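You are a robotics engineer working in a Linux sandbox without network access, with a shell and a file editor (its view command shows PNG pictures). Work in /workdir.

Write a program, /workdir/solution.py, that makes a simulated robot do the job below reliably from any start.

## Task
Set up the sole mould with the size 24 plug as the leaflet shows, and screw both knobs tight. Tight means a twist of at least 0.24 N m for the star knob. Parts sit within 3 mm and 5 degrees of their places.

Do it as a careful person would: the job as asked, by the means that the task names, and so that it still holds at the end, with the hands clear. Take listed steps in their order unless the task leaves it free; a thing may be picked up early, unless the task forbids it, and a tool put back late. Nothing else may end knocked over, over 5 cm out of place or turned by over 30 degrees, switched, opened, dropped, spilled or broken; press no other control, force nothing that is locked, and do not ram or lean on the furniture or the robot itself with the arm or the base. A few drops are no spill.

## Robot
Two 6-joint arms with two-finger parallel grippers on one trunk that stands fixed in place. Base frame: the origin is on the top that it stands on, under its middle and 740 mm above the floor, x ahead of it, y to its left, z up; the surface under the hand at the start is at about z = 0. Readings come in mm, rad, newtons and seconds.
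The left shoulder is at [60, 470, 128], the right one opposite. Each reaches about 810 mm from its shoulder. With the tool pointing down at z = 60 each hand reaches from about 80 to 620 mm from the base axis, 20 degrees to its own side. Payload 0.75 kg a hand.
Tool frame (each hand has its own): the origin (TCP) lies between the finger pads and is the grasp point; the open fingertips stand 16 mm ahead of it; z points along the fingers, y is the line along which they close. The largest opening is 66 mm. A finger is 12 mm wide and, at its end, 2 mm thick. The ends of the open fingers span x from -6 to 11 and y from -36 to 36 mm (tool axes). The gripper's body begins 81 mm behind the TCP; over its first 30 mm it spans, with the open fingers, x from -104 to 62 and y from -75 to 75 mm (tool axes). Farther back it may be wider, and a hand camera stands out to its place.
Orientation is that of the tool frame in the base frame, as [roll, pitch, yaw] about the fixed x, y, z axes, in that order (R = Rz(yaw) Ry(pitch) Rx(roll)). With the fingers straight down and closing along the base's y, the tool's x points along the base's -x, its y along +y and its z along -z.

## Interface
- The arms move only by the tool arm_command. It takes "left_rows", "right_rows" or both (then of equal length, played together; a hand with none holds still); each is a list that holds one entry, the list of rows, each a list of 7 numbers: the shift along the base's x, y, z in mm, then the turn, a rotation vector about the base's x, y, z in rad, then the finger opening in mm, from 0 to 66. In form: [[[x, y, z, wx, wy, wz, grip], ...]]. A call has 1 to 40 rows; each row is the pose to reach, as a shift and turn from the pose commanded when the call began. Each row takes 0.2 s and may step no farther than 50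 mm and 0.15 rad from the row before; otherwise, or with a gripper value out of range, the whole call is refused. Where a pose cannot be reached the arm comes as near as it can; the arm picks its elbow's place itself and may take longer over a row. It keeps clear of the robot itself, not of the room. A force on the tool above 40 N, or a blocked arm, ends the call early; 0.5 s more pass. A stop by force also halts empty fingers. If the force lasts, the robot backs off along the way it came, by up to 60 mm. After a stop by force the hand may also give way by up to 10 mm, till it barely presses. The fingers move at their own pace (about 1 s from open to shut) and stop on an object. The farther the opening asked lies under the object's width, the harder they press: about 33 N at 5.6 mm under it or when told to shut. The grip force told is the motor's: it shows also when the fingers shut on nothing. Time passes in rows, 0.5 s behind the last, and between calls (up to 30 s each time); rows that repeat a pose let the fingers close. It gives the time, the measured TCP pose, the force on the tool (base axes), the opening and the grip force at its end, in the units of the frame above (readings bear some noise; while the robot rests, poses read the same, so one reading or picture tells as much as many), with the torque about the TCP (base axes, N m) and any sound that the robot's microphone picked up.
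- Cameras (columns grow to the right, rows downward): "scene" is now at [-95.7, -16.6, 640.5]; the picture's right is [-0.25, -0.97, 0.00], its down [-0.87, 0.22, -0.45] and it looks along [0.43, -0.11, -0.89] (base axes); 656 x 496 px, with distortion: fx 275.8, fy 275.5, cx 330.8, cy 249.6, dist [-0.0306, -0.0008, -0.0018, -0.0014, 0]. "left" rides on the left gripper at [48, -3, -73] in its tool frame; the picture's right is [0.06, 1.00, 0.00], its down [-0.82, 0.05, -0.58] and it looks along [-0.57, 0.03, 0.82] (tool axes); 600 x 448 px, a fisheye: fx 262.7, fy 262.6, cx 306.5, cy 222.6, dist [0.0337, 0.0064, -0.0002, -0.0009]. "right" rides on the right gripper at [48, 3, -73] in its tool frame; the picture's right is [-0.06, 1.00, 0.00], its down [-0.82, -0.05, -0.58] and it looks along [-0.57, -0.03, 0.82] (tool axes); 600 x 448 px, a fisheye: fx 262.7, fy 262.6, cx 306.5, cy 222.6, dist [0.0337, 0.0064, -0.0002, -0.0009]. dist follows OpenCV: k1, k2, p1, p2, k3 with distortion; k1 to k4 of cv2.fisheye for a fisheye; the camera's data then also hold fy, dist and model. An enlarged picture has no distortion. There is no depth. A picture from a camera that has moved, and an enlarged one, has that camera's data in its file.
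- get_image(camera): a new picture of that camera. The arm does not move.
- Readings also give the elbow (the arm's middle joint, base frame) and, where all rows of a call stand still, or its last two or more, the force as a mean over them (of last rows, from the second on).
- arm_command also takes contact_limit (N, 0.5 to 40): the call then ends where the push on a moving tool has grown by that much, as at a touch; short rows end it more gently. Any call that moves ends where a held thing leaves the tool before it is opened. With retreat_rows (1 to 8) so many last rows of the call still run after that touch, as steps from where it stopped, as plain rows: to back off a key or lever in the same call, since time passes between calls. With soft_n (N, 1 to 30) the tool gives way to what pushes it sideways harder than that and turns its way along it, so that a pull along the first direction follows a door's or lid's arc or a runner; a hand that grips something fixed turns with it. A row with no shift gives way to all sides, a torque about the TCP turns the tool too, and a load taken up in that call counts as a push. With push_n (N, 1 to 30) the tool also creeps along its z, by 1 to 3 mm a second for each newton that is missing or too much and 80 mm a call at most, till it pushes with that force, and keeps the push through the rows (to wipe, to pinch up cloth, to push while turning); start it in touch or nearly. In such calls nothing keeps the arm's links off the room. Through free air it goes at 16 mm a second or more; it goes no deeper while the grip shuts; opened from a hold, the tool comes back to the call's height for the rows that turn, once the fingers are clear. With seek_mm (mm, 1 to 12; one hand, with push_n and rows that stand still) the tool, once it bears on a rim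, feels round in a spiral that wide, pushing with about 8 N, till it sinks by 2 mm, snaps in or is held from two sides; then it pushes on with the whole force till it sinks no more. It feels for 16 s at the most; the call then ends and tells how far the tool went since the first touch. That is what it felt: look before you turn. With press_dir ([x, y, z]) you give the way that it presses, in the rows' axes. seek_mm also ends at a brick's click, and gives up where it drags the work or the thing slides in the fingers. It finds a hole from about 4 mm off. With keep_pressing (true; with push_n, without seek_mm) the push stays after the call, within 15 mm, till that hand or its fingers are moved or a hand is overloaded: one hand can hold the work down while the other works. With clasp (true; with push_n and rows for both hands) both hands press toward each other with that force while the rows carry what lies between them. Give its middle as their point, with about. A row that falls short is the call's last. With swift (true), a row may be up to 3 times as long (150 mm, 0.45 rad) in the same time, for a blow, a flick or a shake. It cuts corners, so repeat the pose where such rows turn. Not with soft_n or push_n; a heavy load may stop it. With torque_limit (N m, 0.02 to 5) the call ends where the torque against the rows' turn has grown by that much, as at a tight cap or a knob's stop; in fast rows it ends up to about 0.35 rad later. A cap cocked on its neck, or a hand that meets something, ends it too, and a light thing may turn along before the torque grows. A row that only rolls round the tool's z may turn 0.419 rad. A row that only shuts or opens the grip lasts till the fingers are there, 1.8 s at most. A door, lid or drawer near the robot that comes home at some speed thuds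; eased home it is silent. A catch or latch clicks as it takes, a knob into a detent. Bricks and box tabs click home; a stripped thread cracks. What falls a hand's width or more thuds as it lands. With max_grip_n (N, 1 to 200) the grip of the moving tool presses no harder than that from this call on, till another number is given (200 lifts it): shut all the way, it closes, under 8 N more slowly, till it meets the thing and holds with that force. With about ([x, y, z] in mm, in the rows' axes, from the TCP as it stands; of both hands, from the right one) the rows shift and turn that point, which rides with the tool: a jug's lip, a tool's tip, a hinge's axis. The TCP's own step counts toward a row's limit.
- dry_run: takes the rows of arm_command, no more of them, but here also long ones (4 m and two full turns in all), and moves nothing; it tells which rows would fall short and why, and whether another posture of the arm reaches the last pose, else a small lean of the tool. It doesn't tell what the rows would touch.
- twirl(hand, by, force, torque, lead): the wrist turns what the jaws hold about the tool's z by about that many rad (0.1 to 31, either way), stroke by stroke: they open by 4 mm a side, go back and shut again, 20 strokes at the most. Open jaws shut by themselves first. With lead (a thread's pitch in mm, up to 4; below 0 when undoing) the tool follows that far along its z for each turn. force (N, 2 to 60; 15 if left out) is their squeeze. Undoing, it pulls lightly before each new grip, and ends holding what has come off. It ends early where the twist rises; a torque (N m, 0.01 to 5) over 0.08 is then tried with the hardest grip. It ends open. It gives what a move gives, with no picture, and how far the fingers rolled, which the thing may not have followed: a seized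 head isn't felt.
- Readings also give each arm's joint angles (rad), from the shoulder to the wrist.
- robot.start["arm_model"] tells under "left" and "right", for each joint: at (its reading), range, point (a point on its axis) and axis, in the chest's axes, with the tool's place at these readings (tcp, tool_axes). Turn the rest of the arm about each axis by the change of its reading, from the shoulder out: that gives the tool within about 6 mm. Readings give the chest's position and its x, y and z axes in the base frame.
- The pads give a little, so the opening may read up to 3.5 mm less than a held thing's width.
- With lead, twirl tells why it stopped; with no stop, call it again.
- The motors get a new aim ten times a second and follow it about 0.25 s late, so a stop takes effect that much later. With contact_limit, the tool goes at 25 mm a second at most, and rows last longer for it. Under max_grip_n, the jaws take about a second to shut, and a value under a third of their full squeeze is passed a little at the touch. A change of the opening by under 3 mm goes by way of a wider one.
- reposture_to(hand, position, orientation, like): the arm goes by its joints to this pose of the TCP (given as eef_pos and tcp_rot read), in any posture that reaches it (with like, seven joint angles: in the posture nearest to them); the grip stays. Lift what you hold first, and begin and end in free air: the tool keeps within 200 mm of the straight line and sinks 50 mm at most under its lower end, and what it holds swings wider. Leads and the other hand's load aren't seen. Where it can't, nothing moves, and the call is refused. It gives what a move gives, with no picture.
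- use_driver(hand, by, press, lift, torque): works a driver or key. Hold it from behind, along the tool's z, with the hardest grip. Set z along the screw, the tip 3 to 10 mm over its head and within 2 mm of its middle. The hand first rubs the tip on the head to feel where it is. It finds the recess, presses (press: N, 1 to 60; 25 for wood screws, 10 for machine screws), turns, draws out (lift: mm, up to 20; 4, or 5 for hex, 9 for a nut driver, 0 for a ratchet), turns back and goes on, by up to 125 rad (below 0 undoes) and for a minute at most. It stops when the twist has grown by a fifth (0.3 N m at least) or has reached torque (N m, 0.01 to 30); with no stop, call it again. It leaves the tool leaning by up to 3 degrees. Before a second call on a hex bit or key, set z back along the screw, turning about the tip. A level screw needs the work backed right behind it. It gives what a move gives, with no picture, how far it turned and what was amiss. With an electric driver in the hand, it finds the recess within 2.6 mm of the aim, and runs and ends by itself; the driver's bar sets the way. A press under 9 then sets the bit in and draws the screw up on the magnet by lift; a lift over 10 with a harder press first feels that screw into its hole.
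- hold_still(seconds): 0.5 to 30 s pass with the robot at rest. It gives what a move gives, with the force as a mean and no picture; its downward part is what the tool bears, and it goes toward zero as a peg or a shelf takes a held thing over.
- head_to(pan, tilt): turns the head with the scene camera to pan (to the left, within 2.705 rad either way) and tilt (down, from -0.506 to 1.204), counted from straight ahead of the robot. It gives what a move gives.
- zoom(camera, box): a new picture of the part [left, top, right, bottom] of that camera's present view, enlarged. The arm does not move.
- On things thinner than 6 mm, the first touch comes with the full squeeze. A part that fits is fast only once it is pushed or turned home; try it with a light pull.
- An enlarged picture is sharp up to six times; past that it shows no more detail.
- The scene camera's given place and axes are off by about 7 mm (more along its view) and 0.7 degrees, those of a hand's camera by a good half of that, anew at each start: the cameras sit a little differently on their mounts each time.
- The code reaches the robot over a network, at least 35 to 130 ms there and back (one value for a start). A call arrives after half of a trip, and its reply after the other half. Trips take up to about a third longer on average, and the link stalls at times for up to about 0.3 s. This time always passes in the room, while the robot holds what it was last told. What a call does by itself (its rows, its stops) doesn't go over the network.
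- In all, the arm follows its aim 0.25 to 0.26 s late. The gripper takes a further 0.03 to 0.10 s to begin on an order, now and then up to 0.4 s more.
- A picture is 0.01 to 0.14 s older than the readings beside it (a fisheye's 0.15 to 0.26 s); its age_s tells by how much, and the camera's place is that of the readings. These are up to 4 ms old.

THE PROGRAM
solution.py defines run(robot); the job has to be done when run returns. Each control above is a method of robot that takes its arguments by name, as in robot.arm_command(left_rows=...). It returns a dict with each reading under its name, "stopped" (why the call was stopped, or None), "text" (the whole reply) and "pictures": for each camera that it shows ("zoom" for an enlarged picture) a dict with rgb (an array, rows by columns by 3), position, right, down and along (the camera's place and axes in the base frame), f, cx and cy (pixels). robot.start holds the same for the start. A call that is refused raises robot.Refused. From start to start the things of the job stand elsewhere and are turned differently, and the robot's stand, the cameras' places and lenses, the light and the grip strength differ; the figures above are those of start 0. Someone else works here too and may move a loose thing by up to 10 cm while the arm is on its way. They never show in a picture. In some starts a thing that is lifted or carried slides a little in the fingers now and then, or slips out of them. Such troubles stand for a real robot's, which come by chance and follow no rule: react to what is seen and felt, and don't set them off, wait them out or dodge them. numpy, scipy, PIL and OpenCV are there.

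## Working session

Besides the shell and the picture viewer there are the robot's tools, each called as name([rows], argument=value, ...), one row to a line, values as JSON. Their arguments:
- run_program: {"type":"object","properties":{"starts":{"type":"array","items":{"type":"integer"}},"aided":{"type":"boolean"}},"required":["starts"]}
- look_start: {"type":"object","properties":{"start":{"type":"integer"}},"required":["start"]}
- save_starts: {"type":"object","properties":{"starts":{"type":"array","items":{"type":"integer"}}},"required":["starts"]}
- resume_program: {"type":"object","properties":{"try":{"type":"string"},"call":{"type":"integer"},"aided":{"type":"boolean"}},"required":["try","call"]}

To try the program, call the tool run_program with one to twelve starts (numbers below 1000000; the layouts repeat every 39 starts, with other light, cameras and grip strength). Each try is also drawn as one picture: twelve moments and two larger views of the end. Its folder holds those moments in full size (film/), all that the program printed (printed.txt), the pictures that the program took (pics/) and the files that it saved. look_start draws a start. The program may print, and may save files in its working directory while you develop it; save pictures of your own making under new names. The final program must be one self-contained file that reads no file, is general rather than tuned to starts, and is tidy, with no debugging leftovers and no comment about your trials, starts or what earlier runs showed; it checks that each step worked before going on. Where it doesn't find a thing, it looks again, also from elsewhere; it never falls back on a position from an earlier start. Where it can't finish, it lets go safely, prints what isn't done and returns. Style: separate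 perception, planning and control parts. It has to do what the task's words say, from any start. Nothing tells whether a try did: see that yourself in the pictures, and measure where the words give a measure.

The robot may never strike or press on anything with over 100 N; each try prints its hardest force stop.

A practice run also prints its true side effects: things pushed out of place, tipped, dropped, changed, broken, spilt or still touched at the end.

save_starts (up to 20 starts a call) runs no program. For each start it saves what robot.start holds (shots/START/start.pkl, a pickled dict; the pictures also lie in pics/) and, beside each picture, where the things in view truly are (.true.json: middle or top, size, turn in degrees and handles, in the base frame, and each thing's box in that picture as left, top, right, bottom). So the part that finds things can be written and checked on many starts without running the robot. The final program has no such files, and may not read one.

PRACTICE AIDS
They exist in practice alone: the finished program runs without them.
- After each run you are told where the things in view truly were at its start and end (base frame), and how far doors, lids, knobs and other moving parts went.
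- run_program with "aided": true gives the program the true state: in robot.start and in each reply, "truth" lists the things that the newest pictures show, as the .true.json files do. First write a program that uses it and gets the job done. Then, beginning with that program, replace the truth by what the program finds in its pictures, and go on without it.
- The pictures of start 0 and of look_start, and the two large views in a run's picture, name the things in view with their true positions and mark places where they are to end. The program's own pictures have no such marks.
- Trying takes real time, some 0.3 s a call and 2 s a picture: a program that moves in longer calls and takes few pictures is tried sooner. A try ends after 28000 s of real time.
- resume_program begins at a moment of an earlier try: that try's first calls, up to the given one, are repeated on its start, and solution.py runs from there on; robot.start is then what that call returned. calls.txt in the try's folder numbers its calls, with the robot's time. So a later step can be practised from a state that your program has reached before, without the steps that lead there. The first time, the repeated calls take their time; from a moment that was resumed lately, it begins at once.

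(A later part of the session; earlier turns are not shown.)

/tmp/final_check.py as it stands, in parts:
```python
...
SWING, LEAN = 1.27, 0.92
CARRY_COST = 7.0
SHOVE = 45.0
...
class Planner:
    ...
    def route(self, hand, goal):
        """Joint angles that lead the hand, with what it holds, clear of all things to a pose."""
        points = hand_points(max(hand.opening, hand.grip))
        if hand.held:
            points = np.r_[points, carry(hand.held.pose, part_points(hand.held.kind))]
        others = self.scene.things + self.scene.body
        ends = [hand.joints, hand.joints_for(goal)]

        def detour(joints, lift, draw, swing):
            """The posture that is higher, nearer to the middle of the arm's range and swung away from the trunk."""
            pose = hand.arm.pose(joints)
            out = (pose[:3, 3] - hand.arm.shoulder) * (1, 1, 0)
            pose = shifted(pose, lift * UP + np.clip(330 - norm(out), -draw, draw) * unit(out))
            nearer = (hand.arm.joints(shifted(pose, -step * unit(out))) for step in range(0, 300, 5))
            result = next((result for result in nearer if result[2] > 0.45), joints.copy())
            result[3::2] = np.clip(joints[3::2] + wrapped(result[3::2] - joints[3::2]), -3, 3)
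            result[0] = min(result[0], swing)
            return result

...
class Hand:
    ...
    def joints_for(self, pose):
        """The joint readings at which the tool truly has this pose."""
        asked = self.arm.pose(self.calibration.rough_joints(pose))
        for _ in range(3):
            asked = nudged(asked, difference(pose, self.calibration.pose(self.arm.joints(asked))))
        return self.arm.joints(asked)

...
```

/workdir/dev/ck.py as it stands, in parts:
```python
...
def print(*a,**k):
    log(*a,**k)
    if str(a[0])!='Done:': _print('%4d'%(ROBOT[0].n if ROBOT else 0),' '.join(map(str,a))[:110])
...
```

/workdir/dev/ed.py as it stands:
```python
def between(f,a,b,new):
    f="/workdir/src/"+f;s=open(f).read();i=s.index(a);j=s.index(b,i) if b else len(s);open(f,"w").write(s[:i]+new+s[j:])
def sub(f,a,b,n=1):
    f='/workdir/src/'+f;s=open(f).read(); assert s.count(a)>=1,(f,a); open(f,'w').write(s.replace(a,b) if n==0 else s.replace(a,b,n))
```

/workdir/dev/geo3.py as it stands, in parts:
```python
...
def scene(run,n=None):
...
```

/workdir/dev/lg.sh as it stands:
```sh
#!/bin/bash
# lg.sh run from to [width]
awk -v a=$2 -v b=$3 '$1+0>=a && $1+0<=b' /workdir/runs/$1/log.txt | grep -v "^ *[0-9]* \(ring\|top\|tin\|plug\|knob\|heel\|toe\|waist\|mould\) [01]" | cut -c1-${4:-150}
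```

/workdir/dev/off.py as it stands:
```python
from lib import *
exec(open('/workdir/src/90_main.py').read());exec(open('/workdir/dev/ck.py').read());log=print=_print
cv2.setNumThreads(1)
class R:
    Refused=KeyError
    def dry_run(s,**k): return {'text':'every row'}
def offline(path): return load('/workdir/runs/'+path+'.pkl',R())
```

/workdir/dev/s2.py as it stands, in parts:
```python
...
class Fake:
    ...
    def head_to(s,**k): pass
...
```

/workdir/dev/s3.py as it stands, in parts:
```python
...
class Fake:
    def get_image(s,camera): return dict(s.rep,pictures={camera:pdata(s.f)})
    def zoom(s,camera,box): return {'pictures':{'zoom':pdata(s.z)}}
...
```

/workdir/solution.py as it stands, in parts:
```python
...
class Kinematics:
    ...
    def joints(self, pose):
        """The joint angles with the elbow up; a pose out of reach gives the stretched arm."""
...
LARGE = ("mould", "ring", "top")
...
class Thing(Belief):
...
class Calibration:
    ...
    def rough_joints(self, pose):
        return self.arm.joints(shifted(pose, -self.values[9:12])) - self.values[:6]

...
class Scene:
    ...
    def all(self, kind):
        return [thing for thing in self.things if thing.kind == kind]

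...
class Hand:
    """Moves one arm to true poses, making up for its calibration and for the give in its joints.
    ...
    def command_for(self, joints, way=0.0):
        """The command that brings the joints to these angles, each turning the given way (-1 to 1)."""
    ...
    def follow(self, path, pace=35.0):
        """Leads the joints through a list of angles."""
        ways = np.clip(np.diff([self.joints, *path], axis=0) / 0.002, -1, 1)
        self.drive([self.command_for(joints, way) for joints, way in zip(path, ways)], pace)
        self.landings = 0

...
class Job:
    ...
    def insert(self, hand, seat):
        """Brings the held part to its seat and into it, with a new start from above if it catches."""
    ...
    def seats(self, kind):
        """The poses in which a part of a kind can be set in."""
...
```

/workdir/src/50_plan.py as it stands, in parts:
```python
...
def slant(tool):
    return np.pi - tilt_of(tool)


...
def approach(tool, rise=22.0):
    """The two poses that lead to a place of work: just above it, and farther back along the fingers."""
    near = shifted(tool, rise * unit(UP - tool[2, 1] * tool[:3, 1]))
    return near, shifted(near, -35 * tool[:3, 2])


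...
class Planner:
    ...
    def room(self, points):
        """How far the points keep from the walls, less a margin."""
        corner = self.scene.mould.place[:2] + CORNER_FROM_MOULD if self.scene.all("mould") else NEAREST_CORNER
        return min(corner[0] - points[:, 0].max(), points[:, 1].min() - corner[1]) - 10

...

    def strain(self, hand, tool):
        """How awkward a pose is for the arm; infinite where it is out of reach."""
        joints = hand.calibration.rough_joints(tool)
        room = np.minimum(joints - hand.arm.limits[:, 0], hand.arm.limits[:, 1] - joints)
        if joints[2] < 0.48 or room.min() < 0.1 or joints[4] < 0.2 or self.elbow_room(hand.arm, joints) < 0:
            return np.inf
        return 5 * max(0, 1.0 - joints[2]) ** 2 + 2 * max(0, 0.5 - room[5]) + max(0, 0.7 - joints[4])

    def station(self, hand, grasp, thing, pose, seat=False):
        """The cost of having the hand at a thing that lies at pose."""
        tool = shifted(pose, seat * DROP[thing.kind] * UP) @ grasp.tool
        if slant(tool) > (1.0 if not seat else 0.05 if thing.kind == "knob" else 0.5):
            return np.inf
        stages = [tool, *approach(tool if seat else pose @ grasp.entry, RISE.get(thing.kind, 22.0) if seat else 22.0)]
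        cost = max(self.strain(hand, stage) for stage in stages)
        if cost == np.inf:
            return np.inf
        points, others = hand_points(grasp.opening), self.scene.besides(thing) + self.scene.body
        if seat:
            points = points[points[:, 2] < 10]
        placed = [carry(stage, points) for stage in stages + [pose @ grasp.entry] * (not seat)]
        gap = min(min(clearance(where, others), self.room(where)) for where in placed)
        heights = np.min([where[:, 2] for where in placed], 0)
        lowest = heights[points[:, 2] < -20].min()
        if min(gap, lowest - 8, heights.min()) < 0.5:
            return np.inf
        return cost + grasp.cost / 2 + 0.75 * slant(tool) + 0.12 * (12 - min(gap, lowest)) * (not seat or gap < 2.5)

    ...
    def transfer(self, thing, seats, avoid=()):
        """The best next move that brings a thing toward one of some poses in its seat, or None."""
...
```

```bash
cd /workdir; cat > /tmp/x.py <<'E'
def run(robot):
    if robot.start['time_s']<1: return
    h=Hand(robot,'left');h.grip=0
    h.held=Thing('ring',np.eye(4));h.command=h.command_for(h.joints)
    def show(tag):
        r=h.reply;print(tag,np.round(r['left_eef_pos']),'elbow %.2f'%h.joints[2],'F',np.round(r['left_force']))
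    show('start');robot.head_to(pan=0.45,tilt=0.9);robot.get_image(camera='scene')
    a=h.joints.copy();b=a+np.array([0.01,-0.39,0.62,0,-0.22,0.09])
    try: h.follow([b],pace=25);show('fast ok')
    except Setback as e: print(str(e)[:120]);show('fast')
    robot.get_image(camera='scene');robot.zoom(camera='scene',box=[200,80,460,276])
    a=h.joints.copy()
    for k in range(1,9):
        try: h.follow([a+(b-a)*k/8],pace=5)
        except Setback as e: print(str(e)[:120])
        show(k)
E
cat src/*.py /tmp/x.py > solution.py; python3 -c "import ast;ast.parse(open('solution.py').read())"; cat src/01_debug.py
```

```text
DEBUG = True
log = print
```

resume_program(try="063_start130", call=321, aided=true)

```text
start 130: the program ran to its end; ended at 374 s after 13 calls; force stops 2, the hardest at 40 N; side effects: mould ring is still touched; picture: runs/064_start130/film.png
truly, at the start (base frame, mm): heel insert middle [209.0, -94.0, 8.0], turned 29.0 degrees; waist insert middle [295.0, 107.0, 8.0], turned -154.0 degrees; toe insert middle [281.0, 336.0, 8.0], turned 143.0 degrees; size plug middle [226.0, -318.0, 8.0], turned -155.0 degrees; ring plate middle [547.0, 292.0, 7.0], turned 91.0 degrees; top plate middle [443.0, -328.0, 22.0], turned -95.0 degrees; star knob middle [256.0, -223.0, 14.0], turned 139.0 degrees; star knob middle [219.0, 81.0, 14.0], turned 112.0 degrees; mould leaflet middle [634.0, -70.0, 133.0], turned -90.0 degrees; size plug middle [255.0, -380.0, 8.0], turned -90.0 degrees; size plug middle [310.0, -410.0, 8.0], turned -90.0 degrees
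truly, at the end (base frame, mm): heel insert middle [365.0, -16.0, 26.0], turned -90.0 degrees; waist insert middle [364.0, -59.0, 26.0], turned -90.0 degrees; toe insert middle [364.0, -114.0, 26.0], turned -90.0 degrees; size plug middle [365.0, -58.0, 26.0], turned -91.0 degrees; ring plate middle [491.0, 296.0, 104.0], turned 93.0 degrees; top plate middle [443.0, -328.0, 22.0], turned -95.0 degrees; star knob middle [256.0, -223.0, 14.0], turned 139.0 degrees; star knob middle [219.0, 81.0, 14.0], turned 112.0 degrees; size plug middle [310.0, -410.0, 8.0], turned -90.0 degrees; size plug middle [255.0, -380.0, 8.0], turned -90.0 degrees; mould leaflet middle [634.0, -70.0, 133.0], turned -90.0 degrees
start [588. 277.  78.] elbow 0.50 F [-9.  4. -8.]
the left arm was stopped: stopped in row 4 (left hand): the force on the tool passed its limit at 40 N (the readings are
fast [564. 287.  19.] elbow 0.71 F [-9.  4. -5.]
1 [564. 287.  23.] elbow 0.74 F [ 16.  -7. -10.]
the left arm was stopped: stopped in row 4 (left hand): the force on the tool passed its limit at 40 N (the readings are
2 [561. 288.  18.] elbow 0.76 F [-7.  4. -2.]
3 [558. 287.  66.] elbow 0.84 F [10. -5. -6.]
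4 [555. 289.  79.] elbow 0.88 F [10. -4. -6.]
5 [550. 292.  90.] elbow 0.93 F [11. -5. -5.]
6 [544. 294. 101.] elbow 0.98 F [10. -5. -6.]
7 [538. 296. 112.] elbow 1.04 F [10. -4. -6.]
8 [531. 300. 122.] elbow 1.08 F [ 8. -4. -4.]
```

```bash
cd /workdir; cp bak/solution_063.py solution.py; cd dev; export OMP_NUM_THREADS=1 OPENBLAS_NUM_THREADS=1; cat > /tmp/e.py <<'E'
import sys;sys.path.insert(0,'/workdir/dev')
from ed import *
sub('50_plan.py','''    def strain(self, hand, tool):
        """How awkward a pose is for the arm; infinite where it is out of reach."""''','''    def strain(self, hand, tool, laden=False):
        """How awkward a pose is for the arm, which bears a load badly when stretched; infinite if out of reach."""''')
sub('50_plan.py','''        return 5 * max(0, 1.0 - joints[2]) ** 2 + 2 * max(0, 0.5 - room[5]) + max(0, 0.7 - joints[4])''','''        stretch = 5 * max(0, 1.0 - joints[2]) ** 2 + 14 * laden * max(0, 0.72 - joints[2])
        return stretch + 2 * max(0, 0.5 - room[5]) + max(0, 0.7 - joints[4])''')
sub('50_plan.py','''        cost = max(self.strain(hand, stage) for stage in stages)''','''        cost = max(self.strain(hand, stage, thing.kind in LARGE) for stage in stages)''')
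E
python3 /tmp/e.py; cat > t17.py <<'E'
from off import *
_s=Planner.strain
for r in sorted(glob.glob('/workdir/runs/06[01]_*')+glob.glob('/workdir/runs/059_*')):
  out=[]
  for ck,kind in((4,'ring'),(5,'top')):
    j=offline(os.path.basename(r)+'/ck%d'%ck);t=j.scene.all(kind)
    if not t: continue
    res=[]
    for new in(0,1):
        Planner.strain=_s if new else (lambda s,h,t,l=False:_s(s,h,t))
        m=j.planner.transfer(t[0],j.seats(kind))
        if m is None: res.append('none');continue
        e=lambda p,rise:min(m.hand.calibration.rough_joints(q)[2] for q in(p@m.grasp.tool,*approach(p@m.grasp.tool,rise)))
        res.append('%s %s s%.2f e%.2f/%.2f'%(m.hand.side[0],'F' if m.final else 'relay',slant(m.grasp.tool),e(t[0].pose,22),e(m.goal,45)))
    out.append(kind+' '+res[0]+('' if res[0]==res[1] else ' => '+res[1]))
  print(r[-7:],' | '.join(out))
E
timeout 500 python3 t17.py
```

```text
start54 ring l F s0.30 e1.79/0.81 | top r F s0.15 e1.96/1.02
start55 ring l F s0.30 e1.81/0.86 | top r F s0.00 e1.95/1.05
start56 ring l F s0.00 e1.45/1.01 | top r F s0.30 e1.79/0.87
start57 ring l F s0.00 e1.56/1.01 | top r F s0.30 e1.81/0.99
start58 ring l F s0.15 e1.41/0.98 | top r F s0.15 e1.73/0.99
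start59 ring l F s0.30 e2.13/0.87 | top r F s0.00 e1.72/1.03
start60 ring l F s0.30 e1.79/0.89 | top r F s0.00 e1.90/1.07
start61 ring l relay s0.00 e1.29/1.84 | top r F s0.00 e1.75/1.04
start62 ring l F s0.30 e1.63/1.06 | top r F s0.00 e1.92/1.25
start63 ring l F s0.15 e1.30/0.84 | top r F s0.00 e2.04/0.90
start64 ring l relay s0.00 e1.21/1.98 | top r F s0.00 e1.77/1.06
start65 ring l F s0.00 e1.79/0.83 | top r F s0.00 e1.95/0.95
start39 ring l F s0.30 e2.00/0.95 | top r F s0.00 e2.18/1.38
start47 ring l F s0.30 e2.34/0.86 | top r F s0.00 e2.17/1.01
start51 ring l F s0.00 e2.18/1.02 | top r F s0.30 e1.68/0.92
start53 ring l F s0.30 e1.32/0.89 | top r F s0.00 e1.75/1.02
start66 ring l F s0.30 e1.64/1.06 | top r F s0.00 e2.08/1.21
start68 ring l F s0.30 e1.51/0.90 | top r F s0.00 e1.83/1.08
start69 ring l F s0.45 e1.72/0.78 | top r F s0.00 e1.93/1.01
start70 ring l F s0.30 e1.51/0.92 | top r F s0.00 e1.76/1.06
start71 ring l F s0.00 e2.08/0.99 | top r F s0.00 e2.18/1.06
start72 ring l F s0.30 e1.03/0.88 | top r F s0.00 e1.71/1.04
start77 ring l F s0.30 e0.97/0.87 | top r F s0.00 e1.73/1.06
start81 ring l F s0.00 e2.30/0.83 | top r F s0.00 e1.87/0.86
start51 ring l F s0.00 e2.18/1.02 | top r F s0.30 e1.69/0.94
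start66 ring l F s0.30 e1.65/1.07 | top r F s0.00 e2.09/1.18
start73 ring l F s0.45 e1.46/1.11 | top r F s0.00 e1.77/1.06
start74 ring l F s0.15 e1.62/0.95 | top r F s0.15 e1.83/0.98
start75 ring l F s0.00 e1.78/1.08 | top r F s0.30 e1.40/0.94
start76 ring l F s0.30 e2.09/0.90 | top r F s0.00 e1.75/1.05
start78 ring l F s0.30 e2.00/0.95 | top r F s0.00 e2.18/1.38
start79 ring l F s0.30 e1.87/0.87 | top r F s0.00 e1.75/1.04
start80 ring l F s0.30 e1.15/0.84 | top r F s0.00 e1.76/0.97
start82 ring l F s0.15 e1.95/1.08 | top r F s0.00 e1.81/0.93
start83 ring l F s0.15 e1.68/0.86 | top r F s0.30 e1.69/0.89
start84 ring l F s0.00 e1.59/1.18 | top r F s0.15 e1.67/0.81
```

```bash
cd /workdir/dev; export OMP_NUM_THREADS=1 OPENBLAS_NUM_THREADS=1; cat > /tmp/e.py <<'E'
import sys;sys.path.insert(0,'/workdir/dev')
from ed import *
sub('50_plan.py','14 * laden * max(0, 0.72 - joints[2])','14 * laden * max(0, LADEN_ELBOW - joints[2])')
sub('50_plan.py','''if result[2] > 0.45), joints.copy())''','''if result[2] > least), joints.copy())''')
sub('50_plan.py','''        ends = [hand.joints, hand.joints_for(goal)]
''','''        ends, least = [hand.joints, hand.joints_for(goal)], LADEN_ELBOW if hand.laden else 0.45
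''')
sub('50_plan.py','''CARRY_COST = 7.0''','''# The least bend of the elbow at which an arm bears a plate well.
LADEN_ELBOW = 0.75
CARRY_COST = 7.0''')
sub('50_plan.py','''"""How awkward a pose is for the arm, which bears a load badly when stretched; infinite if out of reach."""''','''"""How awkward a pose is for the arm; infinite where it is out of reach."""''')
E
python3 /tmp/e.py; python3 t16.py | grep -v leaf; cd ..; python3 dev/final.py /tmp/final_check.py; dev/build.sh dev/ck.py; grep -c RESUME solution.py; cp -r src bak/src065
```

```text
[308.53 166.25   0.  ] [361.71 -69.74  -0.  ] [(array([550., -70.,   0.]), 0)]
left 1.6000000193571764 False [503. 297.  22.] 0.0 [ 0.02 -1.    0.  ]
[[ 0.39  0.47  1.41 -0.04  1.24  1.99]
 [ 0.39  0.19  1.66 -0.04  1.27  2.  ]
 [ 1.1   0.33  1.36 -0.05  1.43  2.28]
 [ 1.45  0.62  1.05 -0.05  1.45  2.28]]



left 1.6000000193571764 False [503. 292.  22.] 0.0 [-0.02  1.    0.  ]
[[ 0.4   0.47  1.41 -0.05  1.23 -1.13]
 [ 0.4   0.22  1.7  -0.05  1.18 -1.13]
 [ 1.43  0.21  1.62 -0.05  1.29 -0.1 ]
 [ 1.43  0.47  1.31 -0.05  1.34 -0.11]]



unused in edge_points {'eye', 'spacing'}
unused in hides {'margin', 'eye'}
never used set()
undefined set()
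2649 lines
0
```

run_program(starts=[85,86,87,88,89,90,91,92,93,94,95,96], aided=true)

```text
start 85: the program ran to its end; ended at 2209 s after 1977 calls; force stops 0; side effects: none; picture: runs/065_start85/film.png
truly, at the start (base frame, mm): heel insert middle [209.0, 2.0, 8.0], turned -138.0 degrees; waist insert middle [237.0, 170.0, 8.0], turned 169.0 degrees; toe insert middle [117.0, 240.0, 8.0], turned -161.0 degrees; size plug middle [133.0, 13.0, 8.0], turned -50.0 degrees; ring plate middle [374.0, 404.0, 7.0], turned -18.0 degrees; top plate middle [422.0, -311.0, 22.0], turned -96.0 degrees; star knob middle [252.0, -368.0, 14.0], turned 128.0 degrees; star knob middle [449.0, -148.0, 14.0], turned -2.0 degrees; size plug middle [255.0, -280.0, 8.0], turned -90.0 degrees; size plug middle [310.0, -310.0, 8.0], turned -90.0 degrees; mould leaflet middle [616.0, 144.0, 133.0], turned -93.0 degrees
truly, at the end (base frame, mm): heel insert middle [365.0, 84.0, 26.0], turned -90.0 degrees; waist insert middle [363.0, 41.0, 26.0], turned -90.0 degrees; toe insert middle [364.0, -14.0, 26.0], turned -90.0 degrees; size plug middle [364.0, 42.0, 26.0], turned -92.0 degrees; ring plate middle [365.0, 30.0, 33.0], turned -90.0 degrees; top plate middle [365.0, 30.0, 59.0], turned -90.0 degrees; star knob middle [319.0, -134.0, 14.0], turned -91.0 degrees; star knob middle [449.0, -148.0, 14.0], turned -2.0 degrees; size plug middle [310.0, -310.0, 8.0], turned -90.0 degrees; size plug middle [255.0, -280.0, 8.0], turned -90.0 degrees; sealed wax tin middle [645.0, -370.0, 30.0], turned -78.0 degrees
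 604 Setback: the star knob does not go in
 768 Setback: the star knob is not on its stud
 967 Setback: the star knob does not go in
1165 Setback: the star knob does not go in
1365 Setback: the star knob does not go in
1563 Setback: the star knob does not go in
1751 Setback: the star knob does not go in
1959 Setback: the star knob does not go in
1975 Not done: star knob, star knob

start 86: the program ran to its end; ended at 875 s after 728 calls; force stops 0; side effects: none; picture: runs/065_start86/film.png
truly, at the start (base frame, mm): heel insert middle [197.0, -150.0, 8.0], turned 30.0 degrees; waist insert middle [467.0, 119.0, 8.0], turned 39.0 degrees; toe insert middle [105.0, 150.0, 8.0], turned 157.0 degrees; size plug middle [106.0, -281.0, 8.0], turned -7.0 degrees; ring plate middle [356.0, 338.0, 7.0], turned -32.0 degrees; top plate middle [337.0, -535.0, 22.0], turned -158.0 degrees; star knob middle [228.0, -18.0, 14.0], turned -13.0 degrees; star knob middle [435.0, -227.0, 14.0], turned 80.0 degrees; mould leaflet middle [620.0, -8.0, 133.0], turned -89.0 degrees; size plug middle [255.0, -380.0, 8.0], turned -90.0 degrees; size plug middle [310.0, -410.0, 8.0], turned -90.0 degrees
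truly, at the end (base frame, mm): heel insert middle [364.0, -17.0, 26.0], turned -90.0 degrees; waist insert middle [363.0, -61.0, 26.0], turned -90.0 degrees; toe insert middle [365.0, -114.0, 26.0], turned -90.0 degrees; size plug middle [363.0, -60.0, 26.0], turned -89.0 degrees; ring plate middle [365.0, -71.0, 33.0], turned -90.0 degrees; top plate middle [366.0, -70.0, 59.0], turned -90.0 degrees; star knob middle [402.0, -156.0, 62.0], turned -108.0 degrees; star knob middle [328.0, 16.0, 62.0], turned -48.0 degrees; size plug middle [310.0, -410.0, 8.0], turned -90.0 degrees; size plug middle [255.0, -380.0, 8.0], turned -90.0 degrees; sealed wax tin middle [645.0, -470.0, 30.0], turned -78.0 degrees
 229 Setback: the size 24 plug is not where it was

start 87: the program ran to its end; ended at 658 s after 458 calls; force stops 0; side effects: none; picture: runs/065_start87/film.png
truly, at the start (base frame, mm): heel insert middle [159.0, 135.0, 8.0], turned -58.0 degrees; waist insert middle [163.0, 2.0, 8.0], turned 43.0 degrees; toe insert middle [433.0, 373.0, 8.0], turned 70.0 degrees; size plug middle [374.0, -308.0, 8.0], turned -8.0 degrees; ring plate middle [381.0, 199.0, 7.0], turned 176.0 degrees; top plate middle [127.0, -221.0, 22.0], turned 135.0 degrees; star knob middle [477.0, -24.0, 14.0], turned -69.0 degrees; star knob middle [298.0, -482.0, 14.0], turned 150.0 degrees; mould leaflet middle [634.0, -70.0, 133.0], turned -90.0 degrees; size plug middle [255.0, -380.0, 8.0], turned -90.0 degrees
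truly, at the end (base frame, mm): heel insert middle [365.0, -15.0, 26.0], turned -90.0 degrees; waist insert middle [168.0, 1.0, 8.0], turned 42.0 degrees; toe insert middle [364.0, -115.0, 26.0], turned -90.0 degrees; size plug middle [374.0, -308.0, 8.0], turned -8.0 degrees; ring plate middle [381.0, 199.0, 7.0], turned 176.0 degrees; top plate middle [184.0, -167.0, 22.0], turned 140.0 degrees; star knob middle [477.0, -24.0, 14.0], turned -69.0 degrees; star knob middle [298.0, -482.0, 14.0], turned 150.0 degrees; size plug middle [310.0, -410.0, 8.0], turned -90.0 degrees; size plug middle [255.0, -380.0, 8.0], turned -90.0 degrees; sealed wax tin middle [645.0, -470.0, 30.0], turned -78.0 degrees
 180 Setback: the waist insert has slipped
 219 Setback: the fingers missed the waist insert
 258 Setback: the fingers missed the waist insert
 297 Setback: the fingers missed the waist insert
 337 Setback: the fingers missed the waist insert
 376 Setback: the fingers missed the waist insert
 415 Setback: the fingers do not get down to the waist insert
 454 Setback: the fingers missed the waist insert
 456 Not done: waist insert, size 24 plug, ring plate, top plate, star knob, star knob

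start 88: the program ran to its end; ended at 939 s after 787 calls; force stops 0; side effects: none; picture: runs/065_start88/film.png
truly, at the start (base frame, mm): heel insert middle [60.0, 107.0, 8.0], turned 16.0 degrees; waist insert middle [234.0, 52.0, 8.0], turned -128.0 degrees; toe insert middle [305.0, 245.0, 8.0], turned -80.0 degrees; size plug middle [466.0, -361.0, 8.0], turned 7.0 degrees; ring plate middle [429.0, 187.0, 7.0], turned -97.0 degrees; top plate middle [175.0, -158.0, 22.0], turned -95.0 degrees; star knob middle [286.0, -322.0, 14.0], turned 117.0 degrees; star knob middle [467.0, -505.0, 14.0], turned 66.0 degrees; mould leaflet middle [630.0, -90.0, 133.0], turned -91.0 degrees; size plug middle [255.0, -380.0, 8.0], turned -90.0 degrees; size plug middle [310.0, -410.0, 8.0], turned -90.0 degrees
truly, at the end (base frame, mm): heel insert middle [365.0, -16.0, 26.0], turned -90.0 degrees; waist insert middle [363.0, -61.0, 26.0], turned -90.0 degrees; toe insert middle [364.0, -115.0, 26.0], turned -90.0 degrees; size plug middle [363.0, -60.0, 26.0], turned -90.0 degrees; ring plate middle [365.0, -70.0, 33.0], turned -90.0 degrees; top plate middle [365.0, -69.0, 59.0], turned -90.0 degrees; star knob middle [328.0, 16.0, 62.0], turned 134.0 degrees; star knob middle [402.0, -156.0, 62.0], turned 12.0 degrees; size plug middle [310.0, -410.0, 8.0], turned -90.0 degrees; size plug middle [255.0, -380.0, 8.0], turned -90.0 degrees
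 153 Setback: the toe insert is not where it was

start 89: the program ran to its end; ended at 1030 s after 814 calls; force stops 0; side effects: none; picture: runs/065_start89/film.png
truly, at the start (base frame, mm): heel insert middle [402.0, 225.0, 8.0], turned 45.0 degrees; waist insert middle [171.0, 2.0, 8.0], turned -136.0 degrees; toe insert middle [213.0, 229.0, 8.0], turned -121.0 degrees; size plug middle [99.0, 28.0, 8.0], turned -67.0 degrees; ring plate middle [356.0, 448.0, 7.0], turned -29.0 degrees; top plate middle [403.0, -266.0, 22.0], turned -1.0 degrees; star knob middle [115.0, -196.0, 14.0], turned -35.0 degrees; star knob middle [279.0, -148.0, 14.0], turned -96.0 degrees; sealed wax tin middle [595.0, -370.0, 30.0], turned -78.0 degrees; size plug middle [260.0, -310.0, 8.0], turned -90.0 degrees; size plug middle [205.0, -280.0, 8.0], turned -90.0 degrees
truly, at the end (base frame, mm): heel insert middle [314.0, 84.0, 26.0], turned -90.0 degrees; waist insert middle [313.0, 40.0, 26.0], turned -90.0 degrees; toe insert middle [315.0, -14.0, 26.0], turned -90.0 degrees; size plug middle [313.0, 41.0, 26.0], turned -89.0 degrees; ring plate middle [314.0, 30.0, 33.0], turned -90.0 degrees; top plate middle [315.0, 31.0, 59.0], turned -90.0 degrees; star knob middle [352.0, -56.0, 62.0], turned -107.0 degrees; star knob middle [278.0, 116.0, 62.0], turned 130.0 degrees; size plug middle [260.0, -310.0, 8.0], turned -90.0 degrees; size plug middle [205.0, -280.0, 8.0], turned -90.0 degrees; sealed wax tin middle [595.0, -370.0, 30.0], turned -78.0 degrees
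 115 Setback: the left arm was stopped: stopped in row 6 (left hand): the held thing left the tool; the commanded p

start 90: the program ran to its end; ended at 926 s after 755 calls; force stops 0; side effects: none; picture: runs/065_start90/film.png
truly, at the start (base frame, mm): heel insert middle [219.0, 134.0, 8.0], turned 13.0 degrees; waist insert middle [487.0, 93.0, 8.0], turned 24.0 degrees; toe insert middle [324.0, 220.0, 8.0], turned -97.0 degrees; size plug middle [223.0, -240.0, 8.0], turned -165.0 degrees; ring plate middle [321.0, 426.0, 7.0], turned 24.0 degrees; top plate middle [449.0, -217.0, 22.0], turned -97.0 degrees; star knob middle [168.0, -294.0, 14.0], turned -172.0 degrees; star knob middle [296.0, -169.0, 14.0], turned -17.0 degrees; size plug middle [255.0, -280.0, 8.0], turned -90.0 degrees; size plug middle [310.0, -310.0, 8.0], turned -90.0 degrees; mould leaflet middle [634.0, 30.0, 133.0], turned -90.0 degrees
truly, at the end (base frame, mm): heel insert middle [364.0, 84.0, 26.0], turned -91.0 degrees; waist insert middle [363.0, 41.0, 26.0], turned -90.0 degrees; toe insert middle [365.0, -14.0, 26.0], turned -90.0 degrees; size plug middle [364.0, 42.0, 26.0], turned -92.0 degrees; ring plate middle [365.0, 30.0, 33.0], turned -90.0 degrees; top plate middle [365.0, 31.0, 59.0], turned -90.0 degrees; star knob middle [328.0, 116.0, 62.0], turned 71.0 degrees; star knob middle [402.0, -56.0, 62.0], turned 71.0 degrees; size plug middle [310.0, -310.0, 8.0], turned -90.0 degrees; size plug middle [255.0, -280.0, 8.0], turned -90.0 degrees

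start 91: the program ran to its end; ended at 912 s after 754 calls; force stops 0; side effects: none; picture: runs/065_start91/film.png
truly, at the start (base frame, mm): heel insert middle [209.0, -94.0, 8.0], turned 29.0 degrees; waist insert middle [295.0, 107.0, 8.0], turned -154.0 degrees; toe insert middle [281.0, 336.0, 8.0], turned 143.0 degrees; size plug middle [226.0, -318.0, 8.0], turned -155.0 degrees; ring plate middle [547.0, 292.0, 7.0], turned 91.0 degrees; top plate middle [443.0, -328.0, 22.0], turned -95.0 degrees; star knob middle [256.0, -223.0, 14.0], turned 139.0 degrees; star knob middle [219.0, 81.0, 14.0], turned 112.0 degrees; mould leaflet middle [634.0, -70.0, 133.0], turned -90.0 degrees; size plug middle [255.0, -380.0, 8.0], turned -90.0 degrees; size plug middle [310.0, -410.0, 8.0], turned -90.0 degrees
truly, at the end (base frame, mm): heel insert middle [364.0, -16.0, 26.0], turned -90.0 degrees; waist insert middle [363.0, -60.0, 26.0], turned -90.0 degrees; toe insert middle [365.0, -114.0, 26.0], turned -90.0 degrees; size plug middle [364.0, -59.0, 26.0], turned -90.0 degrees; ring plate middle [365.0, -70.0, 33.0], turned -90.0 degrees; top plate middle [365.0, -70.0, 59.0], turned -90.0 degrees; star knob middle [402.0, -156.0, 62.0], turned 72.0 degrees; star knob middle [328.0, 16.0, 62.0], turned 12.0 degrees; size plug middle [310.0, -410.0, 8.0], turned -90.0 degrees; size plug middle [255.0, -380.0, 8.0], turned -90.0 degrees

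start 92: the program ran to its end; ended at 870 s after 718 calls; force stops 0; side effects: none; picture: runs/065_start92/film.png
truly, at the start (base frame, mm): heel insert middle [60.0, 103.0, 8.0], turned -180.0 degrees; waist insert middle [247.0, 56.0, 8.0], turned 121.0 degrees; toe insert middle [338.0, 341.0, 8.0], turned -118.0 degrees; size plug middle [242.0, -197.0, 8.0], turned 32.0 degrees; ring plate middle [406.0, 186.0, 7.0], turned 175.0 degrees; top plate middle [437.0, -363.0, 22.0], turned 82.0 degrees; star knob middle [222.0, -76.0, 14.0], turned -34.0 degrees; star knob middle [120.0, -323.0, 14.0], turned -61.0 degrees; mould leaflet middle [634.0, -70.0, 133.0], turned -90.0 degrees; size plug middle [255.0, -380.0, 8.0], turned -90.0 degrees; size plug middle [310.0, -410.0, 8.0], turned -90.0 degrees
truly, at the end (base frame, mm): heel insert middle [365.0, -16.0, 26.0], turned -92.0 degrees; waist insert middle [364.0, -59.0, 26.0], turned -91.0 degrees; toe insert middle [364.0, -114.0, 26.0], turned -90.0 degrees; size plug middle [364.0, -57.0, 26.0], turned -88.0 degrees; ring plate middle [365.0, -70.0, 33.0], turned -90.0 degrees; top plate middle [365.0, -69.0, 59.0], turned -90.0 degrees; star knob middle [402.0, -156.0, 62.0], turned -109.0 degrees; star knob middle [328.0, 16.0, 62.0], turned -17.0 degrees; size plug middle [310.0, -410.0, 8.0], turned -90.0 degrees; size plug middle [255.0, -380.0, 8.0], turned -90.0 degrees; sealed wax tin middle [645.0, -470.0, 30.0], turned -78.0 degrees

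start 93: the program ran to its end; ended at 1220 s after 993 calls; force stops 0; side effects: none; picture: runs/065_start93/film.png
truly, at the start (base frame, mm): heel insert middle [316.0, 233.0, 8.0], turned -15.0 degrees; waist insert middle [156.0, 202.0, 8.0], turned -22.0 degrees; toe insert middle [274.0, 466.0, 8.0], turned 4.0 degrees; size plug middle [155.0, -379.0, 8.0], turned -71.0 degrees; ring plate middle [508.0, 302.0, 7.0], turned 7.0 degrees; top plate middle [414.0, -410.0, 22.0], turned -95.0 degrees; star knob middle [315.0, -203.0, 14.0], turned 169.0 degrees; star knob middle [98.0, -316.0, 14.0], turned -106.0 degrees; mould leaflet middle [573.0, -4.0, 133.0], turned -80.0 degrees; size plug middle [255.0, -330.0, 8.0], turned -90.0 degrees; size plug middle [310.0, -360.0, 8.0], turned -90.0 degrees
truly, at the end (base frame, mm): ring plate middle [365.0, -20.0, 33.0], turned -90.0 degrees; top plate middle [365.0, -19.0, 59.0], turned -90.0 degrees; star knob middle [402.0, -106.0, 62.0], turned 131.0 degrees; star knob middle [328.0, 66.0, 62.0], turned 73.0 degrees; size plug middle [310.0, -360.0, 8.0], turned -90.0 degrees; size plug middle [255.0, -330.0, 8.0], turned -90.0 degrees
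 357 Setback: the left arm was stopped: stopped in row 8 (left hand): the held thing left the tool; the commanded p
 693 Setback: the right arm was stopped: stopped in row 8 (right hand): the held thing left the tool; the commanded

start 94: the program ran to its end; ended at 989 s after 790 calls; force stops 0; side effects: none; picture: runs/065_start94/film.png
truly, at the start (base frame, mm): heel insert middle [441.0, 110.0, 8.0], turned -90.0 degrees; waist insert middle [176.0, -87.0, 8.0], turned 112.0 degrees; toe insert middle [219.0, 408.0, 8.0], turned 113.0 degrees; size plug middle [248.0, -61.0, 8.0], turned -157.0 degrees; ring plate middle [459.0, 284.0, 7.0], turned -110.0 degrees; top plate middle [396.0, -382.0, 22.0], turned 92.0 degrees; star knob middle [466.0, -19.0, 14.0], turned 102.0 degrees; star knob middle [297.0, -258.0, 14.0], turned -176.0 degrees; size plug middle [310.0, -410.0, 8.0], turned -90.0 degrees; size plug middle [255.0, -380.0, 8.0], turned -90.0 degrees; sealed wax tin middle [645.0, -470.0, 30.0], turned -78.0 degrees; mould leaflet middle [604.0, -124.0, 133.0], turned -90.0 degrees
truly, at the end (base frame, mm): heel insert middle [364.0, -16.0, 26.0], turned -90.0 degrees; waist insert middle [363.0, -61.0, 26.0], turned -90.0 degrees; toe insert middle [364.0, -114.0, 26.0], turned -90.0 degrees; size plug middle [364.0, -60.0, 26.0], turned -90.0 degrees; ring plate middle [365.0, -70.0, 33.0], turned -90.0 degrees; top plate middle [365.0, -69.0, 59.0], turned -90.0 degrees; star knob middle [328.0, 16.0, 62.0], turned 13.0 degrees; star knob middle [402.0, -156.0, 62.0], turned 72.0 degrees; size plug middle [310.0, -410.0, 8.0], turned -90.0 degrees; size plug middle [255.0, -380.0, 8.0], turned -90.0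 degrees; sealed wax tin middle [645.0, -470.0, 30.0], turned -78.0 degrees
  41 Setback: the heel insert is not where it was

start 95: the program ran to its end; ended at 1020 s after 852 calls; force stops 0; side effects: none; picture: runs/065_start95/film.png
truly, at the start (base frame, mm): heel insert middle [223.0, 134.0, 8.0], turned 51.0 degrees; waist insert middle [102.0, 264.0, 8.0], turned 36.0 degrees; toe insert middle [310.0, 384.0, 8.0], turned -104.0 degrees; size plug middle [298.0, -244.0, 8.0], turned 105.0 degrees; ring plate middle [452.0, 305.0, 7.0], turned 84.0 degrees; top plate middle [436.0, -290.0, 22.0], turned -94.0 degrees; star knob middle [279.0, -423.0, 14.0], turned 128.0 degrees; star knob middle [95.0, -241.0, 14.0], turned 121.0 degrees; size plug middle [255.0, -280.0, 8.0], turned -90.0 degrees; size plug middle [310.0, -310.0, 8.0], turned -90.0 degrees; mould leaflet middle [632.0, 30.0, 133.0], turned -90.0 degrees
truly, at the end (base frame, mm): heel insert middle [364.0, 84.0, 26.0], turned -90.0 degrees; waist insert middle [363.0, 39.0, 26.0], turned -90.0 degrees; toe insert middle [365.0, -15.0, 26.0], turned -90.0 degrees; size plug middle [363.0, 40.0, 26.0], turned -91.0 degrees; ring plate middle [365.0, 30.0, 33.0], turned -90.0 degrees; top plate middle [366.0, 30.0, 59.0], turned -90.0 degrees; star knob middle [402.0, -56.0, 62.0], turned 131.0 degrees; star knob middle [328.0, 116.0, 62.0], turned 12.0 degrees; size plug middle [310.0, -310.0, 8.0], turned -90.0 degrees; size plug middle [255.0, -280.0, 8.0], turned -90.0 degrees

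start 96: the program ran to its end; ended at 1159 s after 957 calls; force stops 0; side effects: none; picture: runs/065_start96/film.png
truly, at the start (base frame, mm): heel insert middle [237.0, 58.0, 8.0], turned -81.0 degrees; waist insert middle [416.0, 298.0, 8.0], turned -39.0 degrees; toe insert middle [235.0, 178.0, 8.0], turned -76.0 degrees; size plug middle [145.0, 107.0, 8.0], turned 64.0 degrees; ring plate middle [533.0, 380.0, 7.0], turned -95.0 degrees; top plate middle [443.0, -412.0, 22.0], turned 101.0 degrees; star knob middle [468.0, -194.0, 14.0], turned -157.0 degrees; star knob middle [189.0, -380.0, 14.0], turned -37.0 degrees; size plug middle [255.0, -280.0, 8.0], turned -90.0 degrees; mould leaflet middle [631.0, -33.0, 133.0], turned -90.0 degrees; size plug middle [310.0, -310.0, 8.0], turned -90.0 degrees
truly, at the end (base frame, mm): ring plate middle [365.0, 30.0, 33.0], turned -90.0 degrees; top plate middle [365.0, 31.0, 59.0], turned -90.0 degrees; star knob middle [402.0, -56.0, 62.0], turned 163.0 degrees; star knob middle [328.0, 116.0, 62.0], turned -108.0 degrees; size plug middle [310.0, -310.0, 8.0], turned -90.0 degrees; size plug middle [255.0, -280.0, 8.0], turned -90.0 degrees
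  92 Setback: the toe insert is not where it was
 619 Setback: the right arm was stopped: stopped in row 8 (right hand): the held thing left the tool; the commanded
 689 Setback: the left arm was stopped: stopped in row 11 (left hand): the held thing left the tool; the commanded
```

```bash
cd /workdir; dev/lg.sh 065_start85 440 530 170 | cut -c1-170 | head -60; echo; dev/lg.sh 065_start85 600 775 130 | grep -v "settle\|held\|TRUE\|hover" | head -30
```

```text
 441   settle 1 [ 0.1 -0.  -0.3 -0.  -0.  -0. ] mould 0.98/79 plug 0.96/29 plug 0.95/30
 441   inspect top 0.92
 441   sits top 0.1 0.4 [-0.3  0.4  0.2 -0.   0.1  0.1]
 441 Done: top plate
 441 CHECKPOINT ck6 441 510.3 real 538
 447 MOVE knob right 0.13 w 34.5 slant 0.00 rest 0.0 True [ 236. -381.    0.] (np.float64(0.0), array([391., -72.]))
 451   settle 1 [-1.2  0.5  0.7  0.1  0.2 -0. ] knob 0.94/90 plug 0.96/18 plug 0.97/30 tin 0.91/103
 454   settle 1 [-0.4 -0.1  0.3  0.   0.  -0.1] knob 0.89/116 plug 0.87/18 plug 0.97/28 tin 0.90/108
 460   at [ 0.8  0.9  0.7  0.1  0.1 -0. ]
 461   gripped 34.2 34.5 32.6
 464   held 0.92 [ 0.3 -0.2 -0.6  0.   1.1 -0. ]
 464   settle 1 [-0.1  0.1  0.3  0.1 -0.  -0. ] plug 0.96/41 tin 0.91/103
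 464     TRUE star  [ 251. -369.   71.] mine-true [-16.  -12.7  -0.2] yaw 128.0 7.2
 468   held 0.92 [ 0.   0.1 -0.1 -0.6 -0.1 -0.1]
 468   settle 1 [ 0.3 -0.4 -0.4 -0.1 -0.  -0. ] mould 0.84/83 knob 0.90/33 top 0.98/117
 468     TRUE star  [400. -57. 122.] mine-true [ -9.9 -16.3  -1. ] yaw 121.0 -0.4
 471   held 0.92 [-0.1  0.  -0.   0.1 -0.4  0.1]
 471   settle 1 [-0.4 -0.1 -0.  -0.1  0.1  0.1] mould 0.68/49 top 0.94/78
 471     TRUE star  [402. -57.  81.] mine-true [-11.5 -15.5  -0.2] yaw 120.0 -0.7
 476   held 0.93 [-0.  -0.1  0.   0.2  0.   0.1]
 476   settle 1 [-0.1 -0.3 -0.1  0.   0.  -0. ] mould 0.76/45 top 0.93/77
 476     TRUE star  [402. -56.  80.] mine-true [-11.2 -16.   -0.6] yaw 120.0 -0.7
 476   hover [-0.6 -0.1  2.1 -0.3  0.   0.2] [-1. -3.  1.  0.  2.  1.]
 480   hover [ 0.1  0.2  0.5  0.1 -0.1  0. ] [-1. -2. -0.  1.  3.  1.]
 485   held 0.91 [-0.  -0.  -0.   0.1 -0.1  0.1]
 485   settle 1 [-0.4 -0.   0.1 -0.   0.1  0.1] mould 0.79/48 top 0.93/77
 485     TRUE star  [402. -56.  78.] mine-true [-10.9 -16.3   0.2] yaw 120.0 -0.8
 485   hover [-0.2 -0.3  0.9 -0.2 -0.2  0. ] [-1. -1.  0.  1.  3.  1.]
 490   held 0.91 [-0.  -0.2 -0.   0.6 -0.2  0.2]
 490   settle 1 [-0.4  0.   0.1 -0.   0.1  0. ] mould 0.78/47 top 0.93/76
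 490     TRUE star  [404. -57.  74.] mine-true [-11.4 -15.8  -0.8] yaw 120.0 -1.2
 490   rim 11.8 low 12.5 high 12.8 [ 1.3 -0.8 12.7 -0.3 -0.4 -0.3] 11.8
 493   held 0.91 [ 0.1 -0.  -0.   0.   0.2  0. ]
 493   settle 1 [-0.6  0.1 -0.2 -0.   0.1  0.1] mould 0.78/47 top 0.93/77
 493     TRUE star  [404. -57.  74.] mine-true [-11.8 -15.5  -1.1] yaw 120.0 -1.5
 493   rim 11.8 low 12.3 high 12.6 [ 0.9 -0.6 12.5 -0.4 -0.1 -0.6] 5.6
 496   held 0.92 [ 0.1  0.2 -0.  -0.7  0.5 -0.4]
 496   settle 1 [-1.1  0.1  0.3 -0.   0.3  0.1] mould 0.77/48 top 0.94/79
 496     TRUE star  [403. -58.  81.] mine-true [-13.4 -16.   -0.9] yaw 120.0 -1.2
 501   held 0.91 [-0.   0.   0.   0.  -0.1  0.1]
 501   settle 1 [-1.1  0.   0.2 -0.1  0.2  0.1] mould 0.73/48 top 0.94/80
 501     TRUE star  [403. -57.  80.] mine-true [-13.4 -15.5  -0.6] yaw 120.0 -1.2
 501   hover [-1.8 -0.5  1.1 -0.2  0.3 -0.4] [-1. -3. -6. -1.  4. -4.]
 505   hover [ 1.9 -0.2  3.1  0.2 -0.4  0.2] [-0. -2. -3.  1.  4. -1.]
 510   held 0.91 [-0.1 -0.1  0.   0.5 -0.5  0.3]
 510   settle 1 [-1.2  0.2  0.  -0.   0.2  0.1] mould 0.72/49 ring 0.37/30 top 0.95/82
 510     TRUE star  [405. -56.  78.] mine-true [-13.5 -15.7  -0.3] yaw 120.0 -1.0
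 510   hover [ 0.2  0.2 -0.6 -0.4 -0.5 -0.1] [-0. -2. -2.  1.  4. -0.]
 515   held 0.89 [-0.  -0.1  0.   0.3 -0.1  0. ]
 515   settle 1 [-0.7  0.1  0.1 -0.1  0.2 -0. ] mould 0.79/46 ring 0.46/23 top 0.94/82
 515     TRUE star  [406. -56.  74.] mine-true [-13.4 -16.   -0.8] yaw 120.0 -1.2
 515   rim 11.8 low 12.6 high 12.7 [ 1.3 -0.  12.7 -0.1 -0.1 -0.3] 7.1
 518   held 0.91 [ 0.1  0.  -0.  -0.2  0.3 -0. ]
 518   settle 1 [-0.7  0.1  0.2 -0.   0.1  0.1] mould 0.76/46 ring 0.45/25 top 0.94/82
 518     TRUE star  [406. -56.  74.] mine-true [-13.8 -15.9  -0.7] yaw 120.0 -1.3
 518   rim 11.8 low 12.8 high 12.9 [ 0.8  0.1 12.8  0.1  0.1 -0.4] 3.0
 521   held 0.91 [ 0.   0.1  0.  -0.4  0.2 -0.2]
 521   settle 1 [-0.6  0.3 -0.1  0.   0.1  0.1] mould 0.43/57 ring 0.29/46 top 0.95/89
 521     TRUE star  [406. -56.  83.] mine-true [-14.4 -16.2  -0.8] yaw 120.0 -1.0
 526   held 0.92 [ 0.1  0.1 -0.  -0.2  0.2 -0.2]

 600   rim 11.8 low 12.3 high 12.8 [ 0.9 -0.2 12.6  0.6  0.5  0.4] 11.7
 603   rim 11.8 low 12.1 high 12.8 [-0.4 -0.5 12.5  0.4  1.1 -0.4] 5.3
 604 Setback: the star knob does not go in
 609   refind knob 0.95 [-10.5   0.8  -0.   -0.   -0.    1.2]
 616     descend 4.4 [ 0.2 -0.   4.   0.1  0.  -0. ] 1.0
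 618     descend -0.5 [ 0.2  0.3  0.8  0.2 -0.1 -0. ] 8.1
 628 {23: (0.97, -91.0), 24: (0.77, -96.5), 25: (0.88, -92.3)}
 629 {23: (0.89, -90.2), 24: (0.74, -85.9), 25: (0.96, -91.5)}
 630 MOVE knob right 0.17 w 34.5 slant 0.00 rest 0.0 True [ 364. -175.    0.] (np.float64(0.0), array([391., -72.]))
 643   at [ 0.1  0.5 -0.6 -0.   0.3 -0.1]
 644   gripped 34.2 34.5 33.4
 683   rim 11.8 low 12.3 high 12.4 [ 1.5 -0.2 12.3  0.1 -0.2 -0.2] 11.3
 686   rim 11.8 low 12.3 high 12.5 [ 0.8 -0.5 12.4 -0.   0.4 -0.6] 5.7
 708   rim 11.8 low 12.6 high 12.8 [ 1.6 -0.8 12.7 -0.2 -0.2 -0.2] 11.2
 711   rim 11.8 low 12.4 high 13.0 [ 1.4 -0.4 12.7 -0.6 -0.7 -0.3] 11.1
 733   rim 11.8 low 12.0 high 12.6 [ 1.4 -0.8 12.3 -0.8 -0.6 -0.3] 8.7
 736   rim 11.8 low 12.2 high 12.5 [ 0.2 -0.4 12.3 -0.1  0.6 -0.6] 5.5
 758   rim 11.8 low 12.7 high 12.8 [ 0.9 -0.2 12.7 -0.1 -0.  -0.1] 8.2
 761   rim 11.8 low 4.1 high 5.0 [ 2.5 -4.8  4.6 -1.4 -0.1 -0.7] -0.5
 763   down [ 2.8 -1.   3.6 -0.1  0.1 -0.6] 1.4
 764   roll stopped: stopped in row 7 (right hand): the torque grew by the amount asked; the commanded pose is now the measured on
 768   inspect knob 0.3
 768 Setback: the star knob is not on its stud
```

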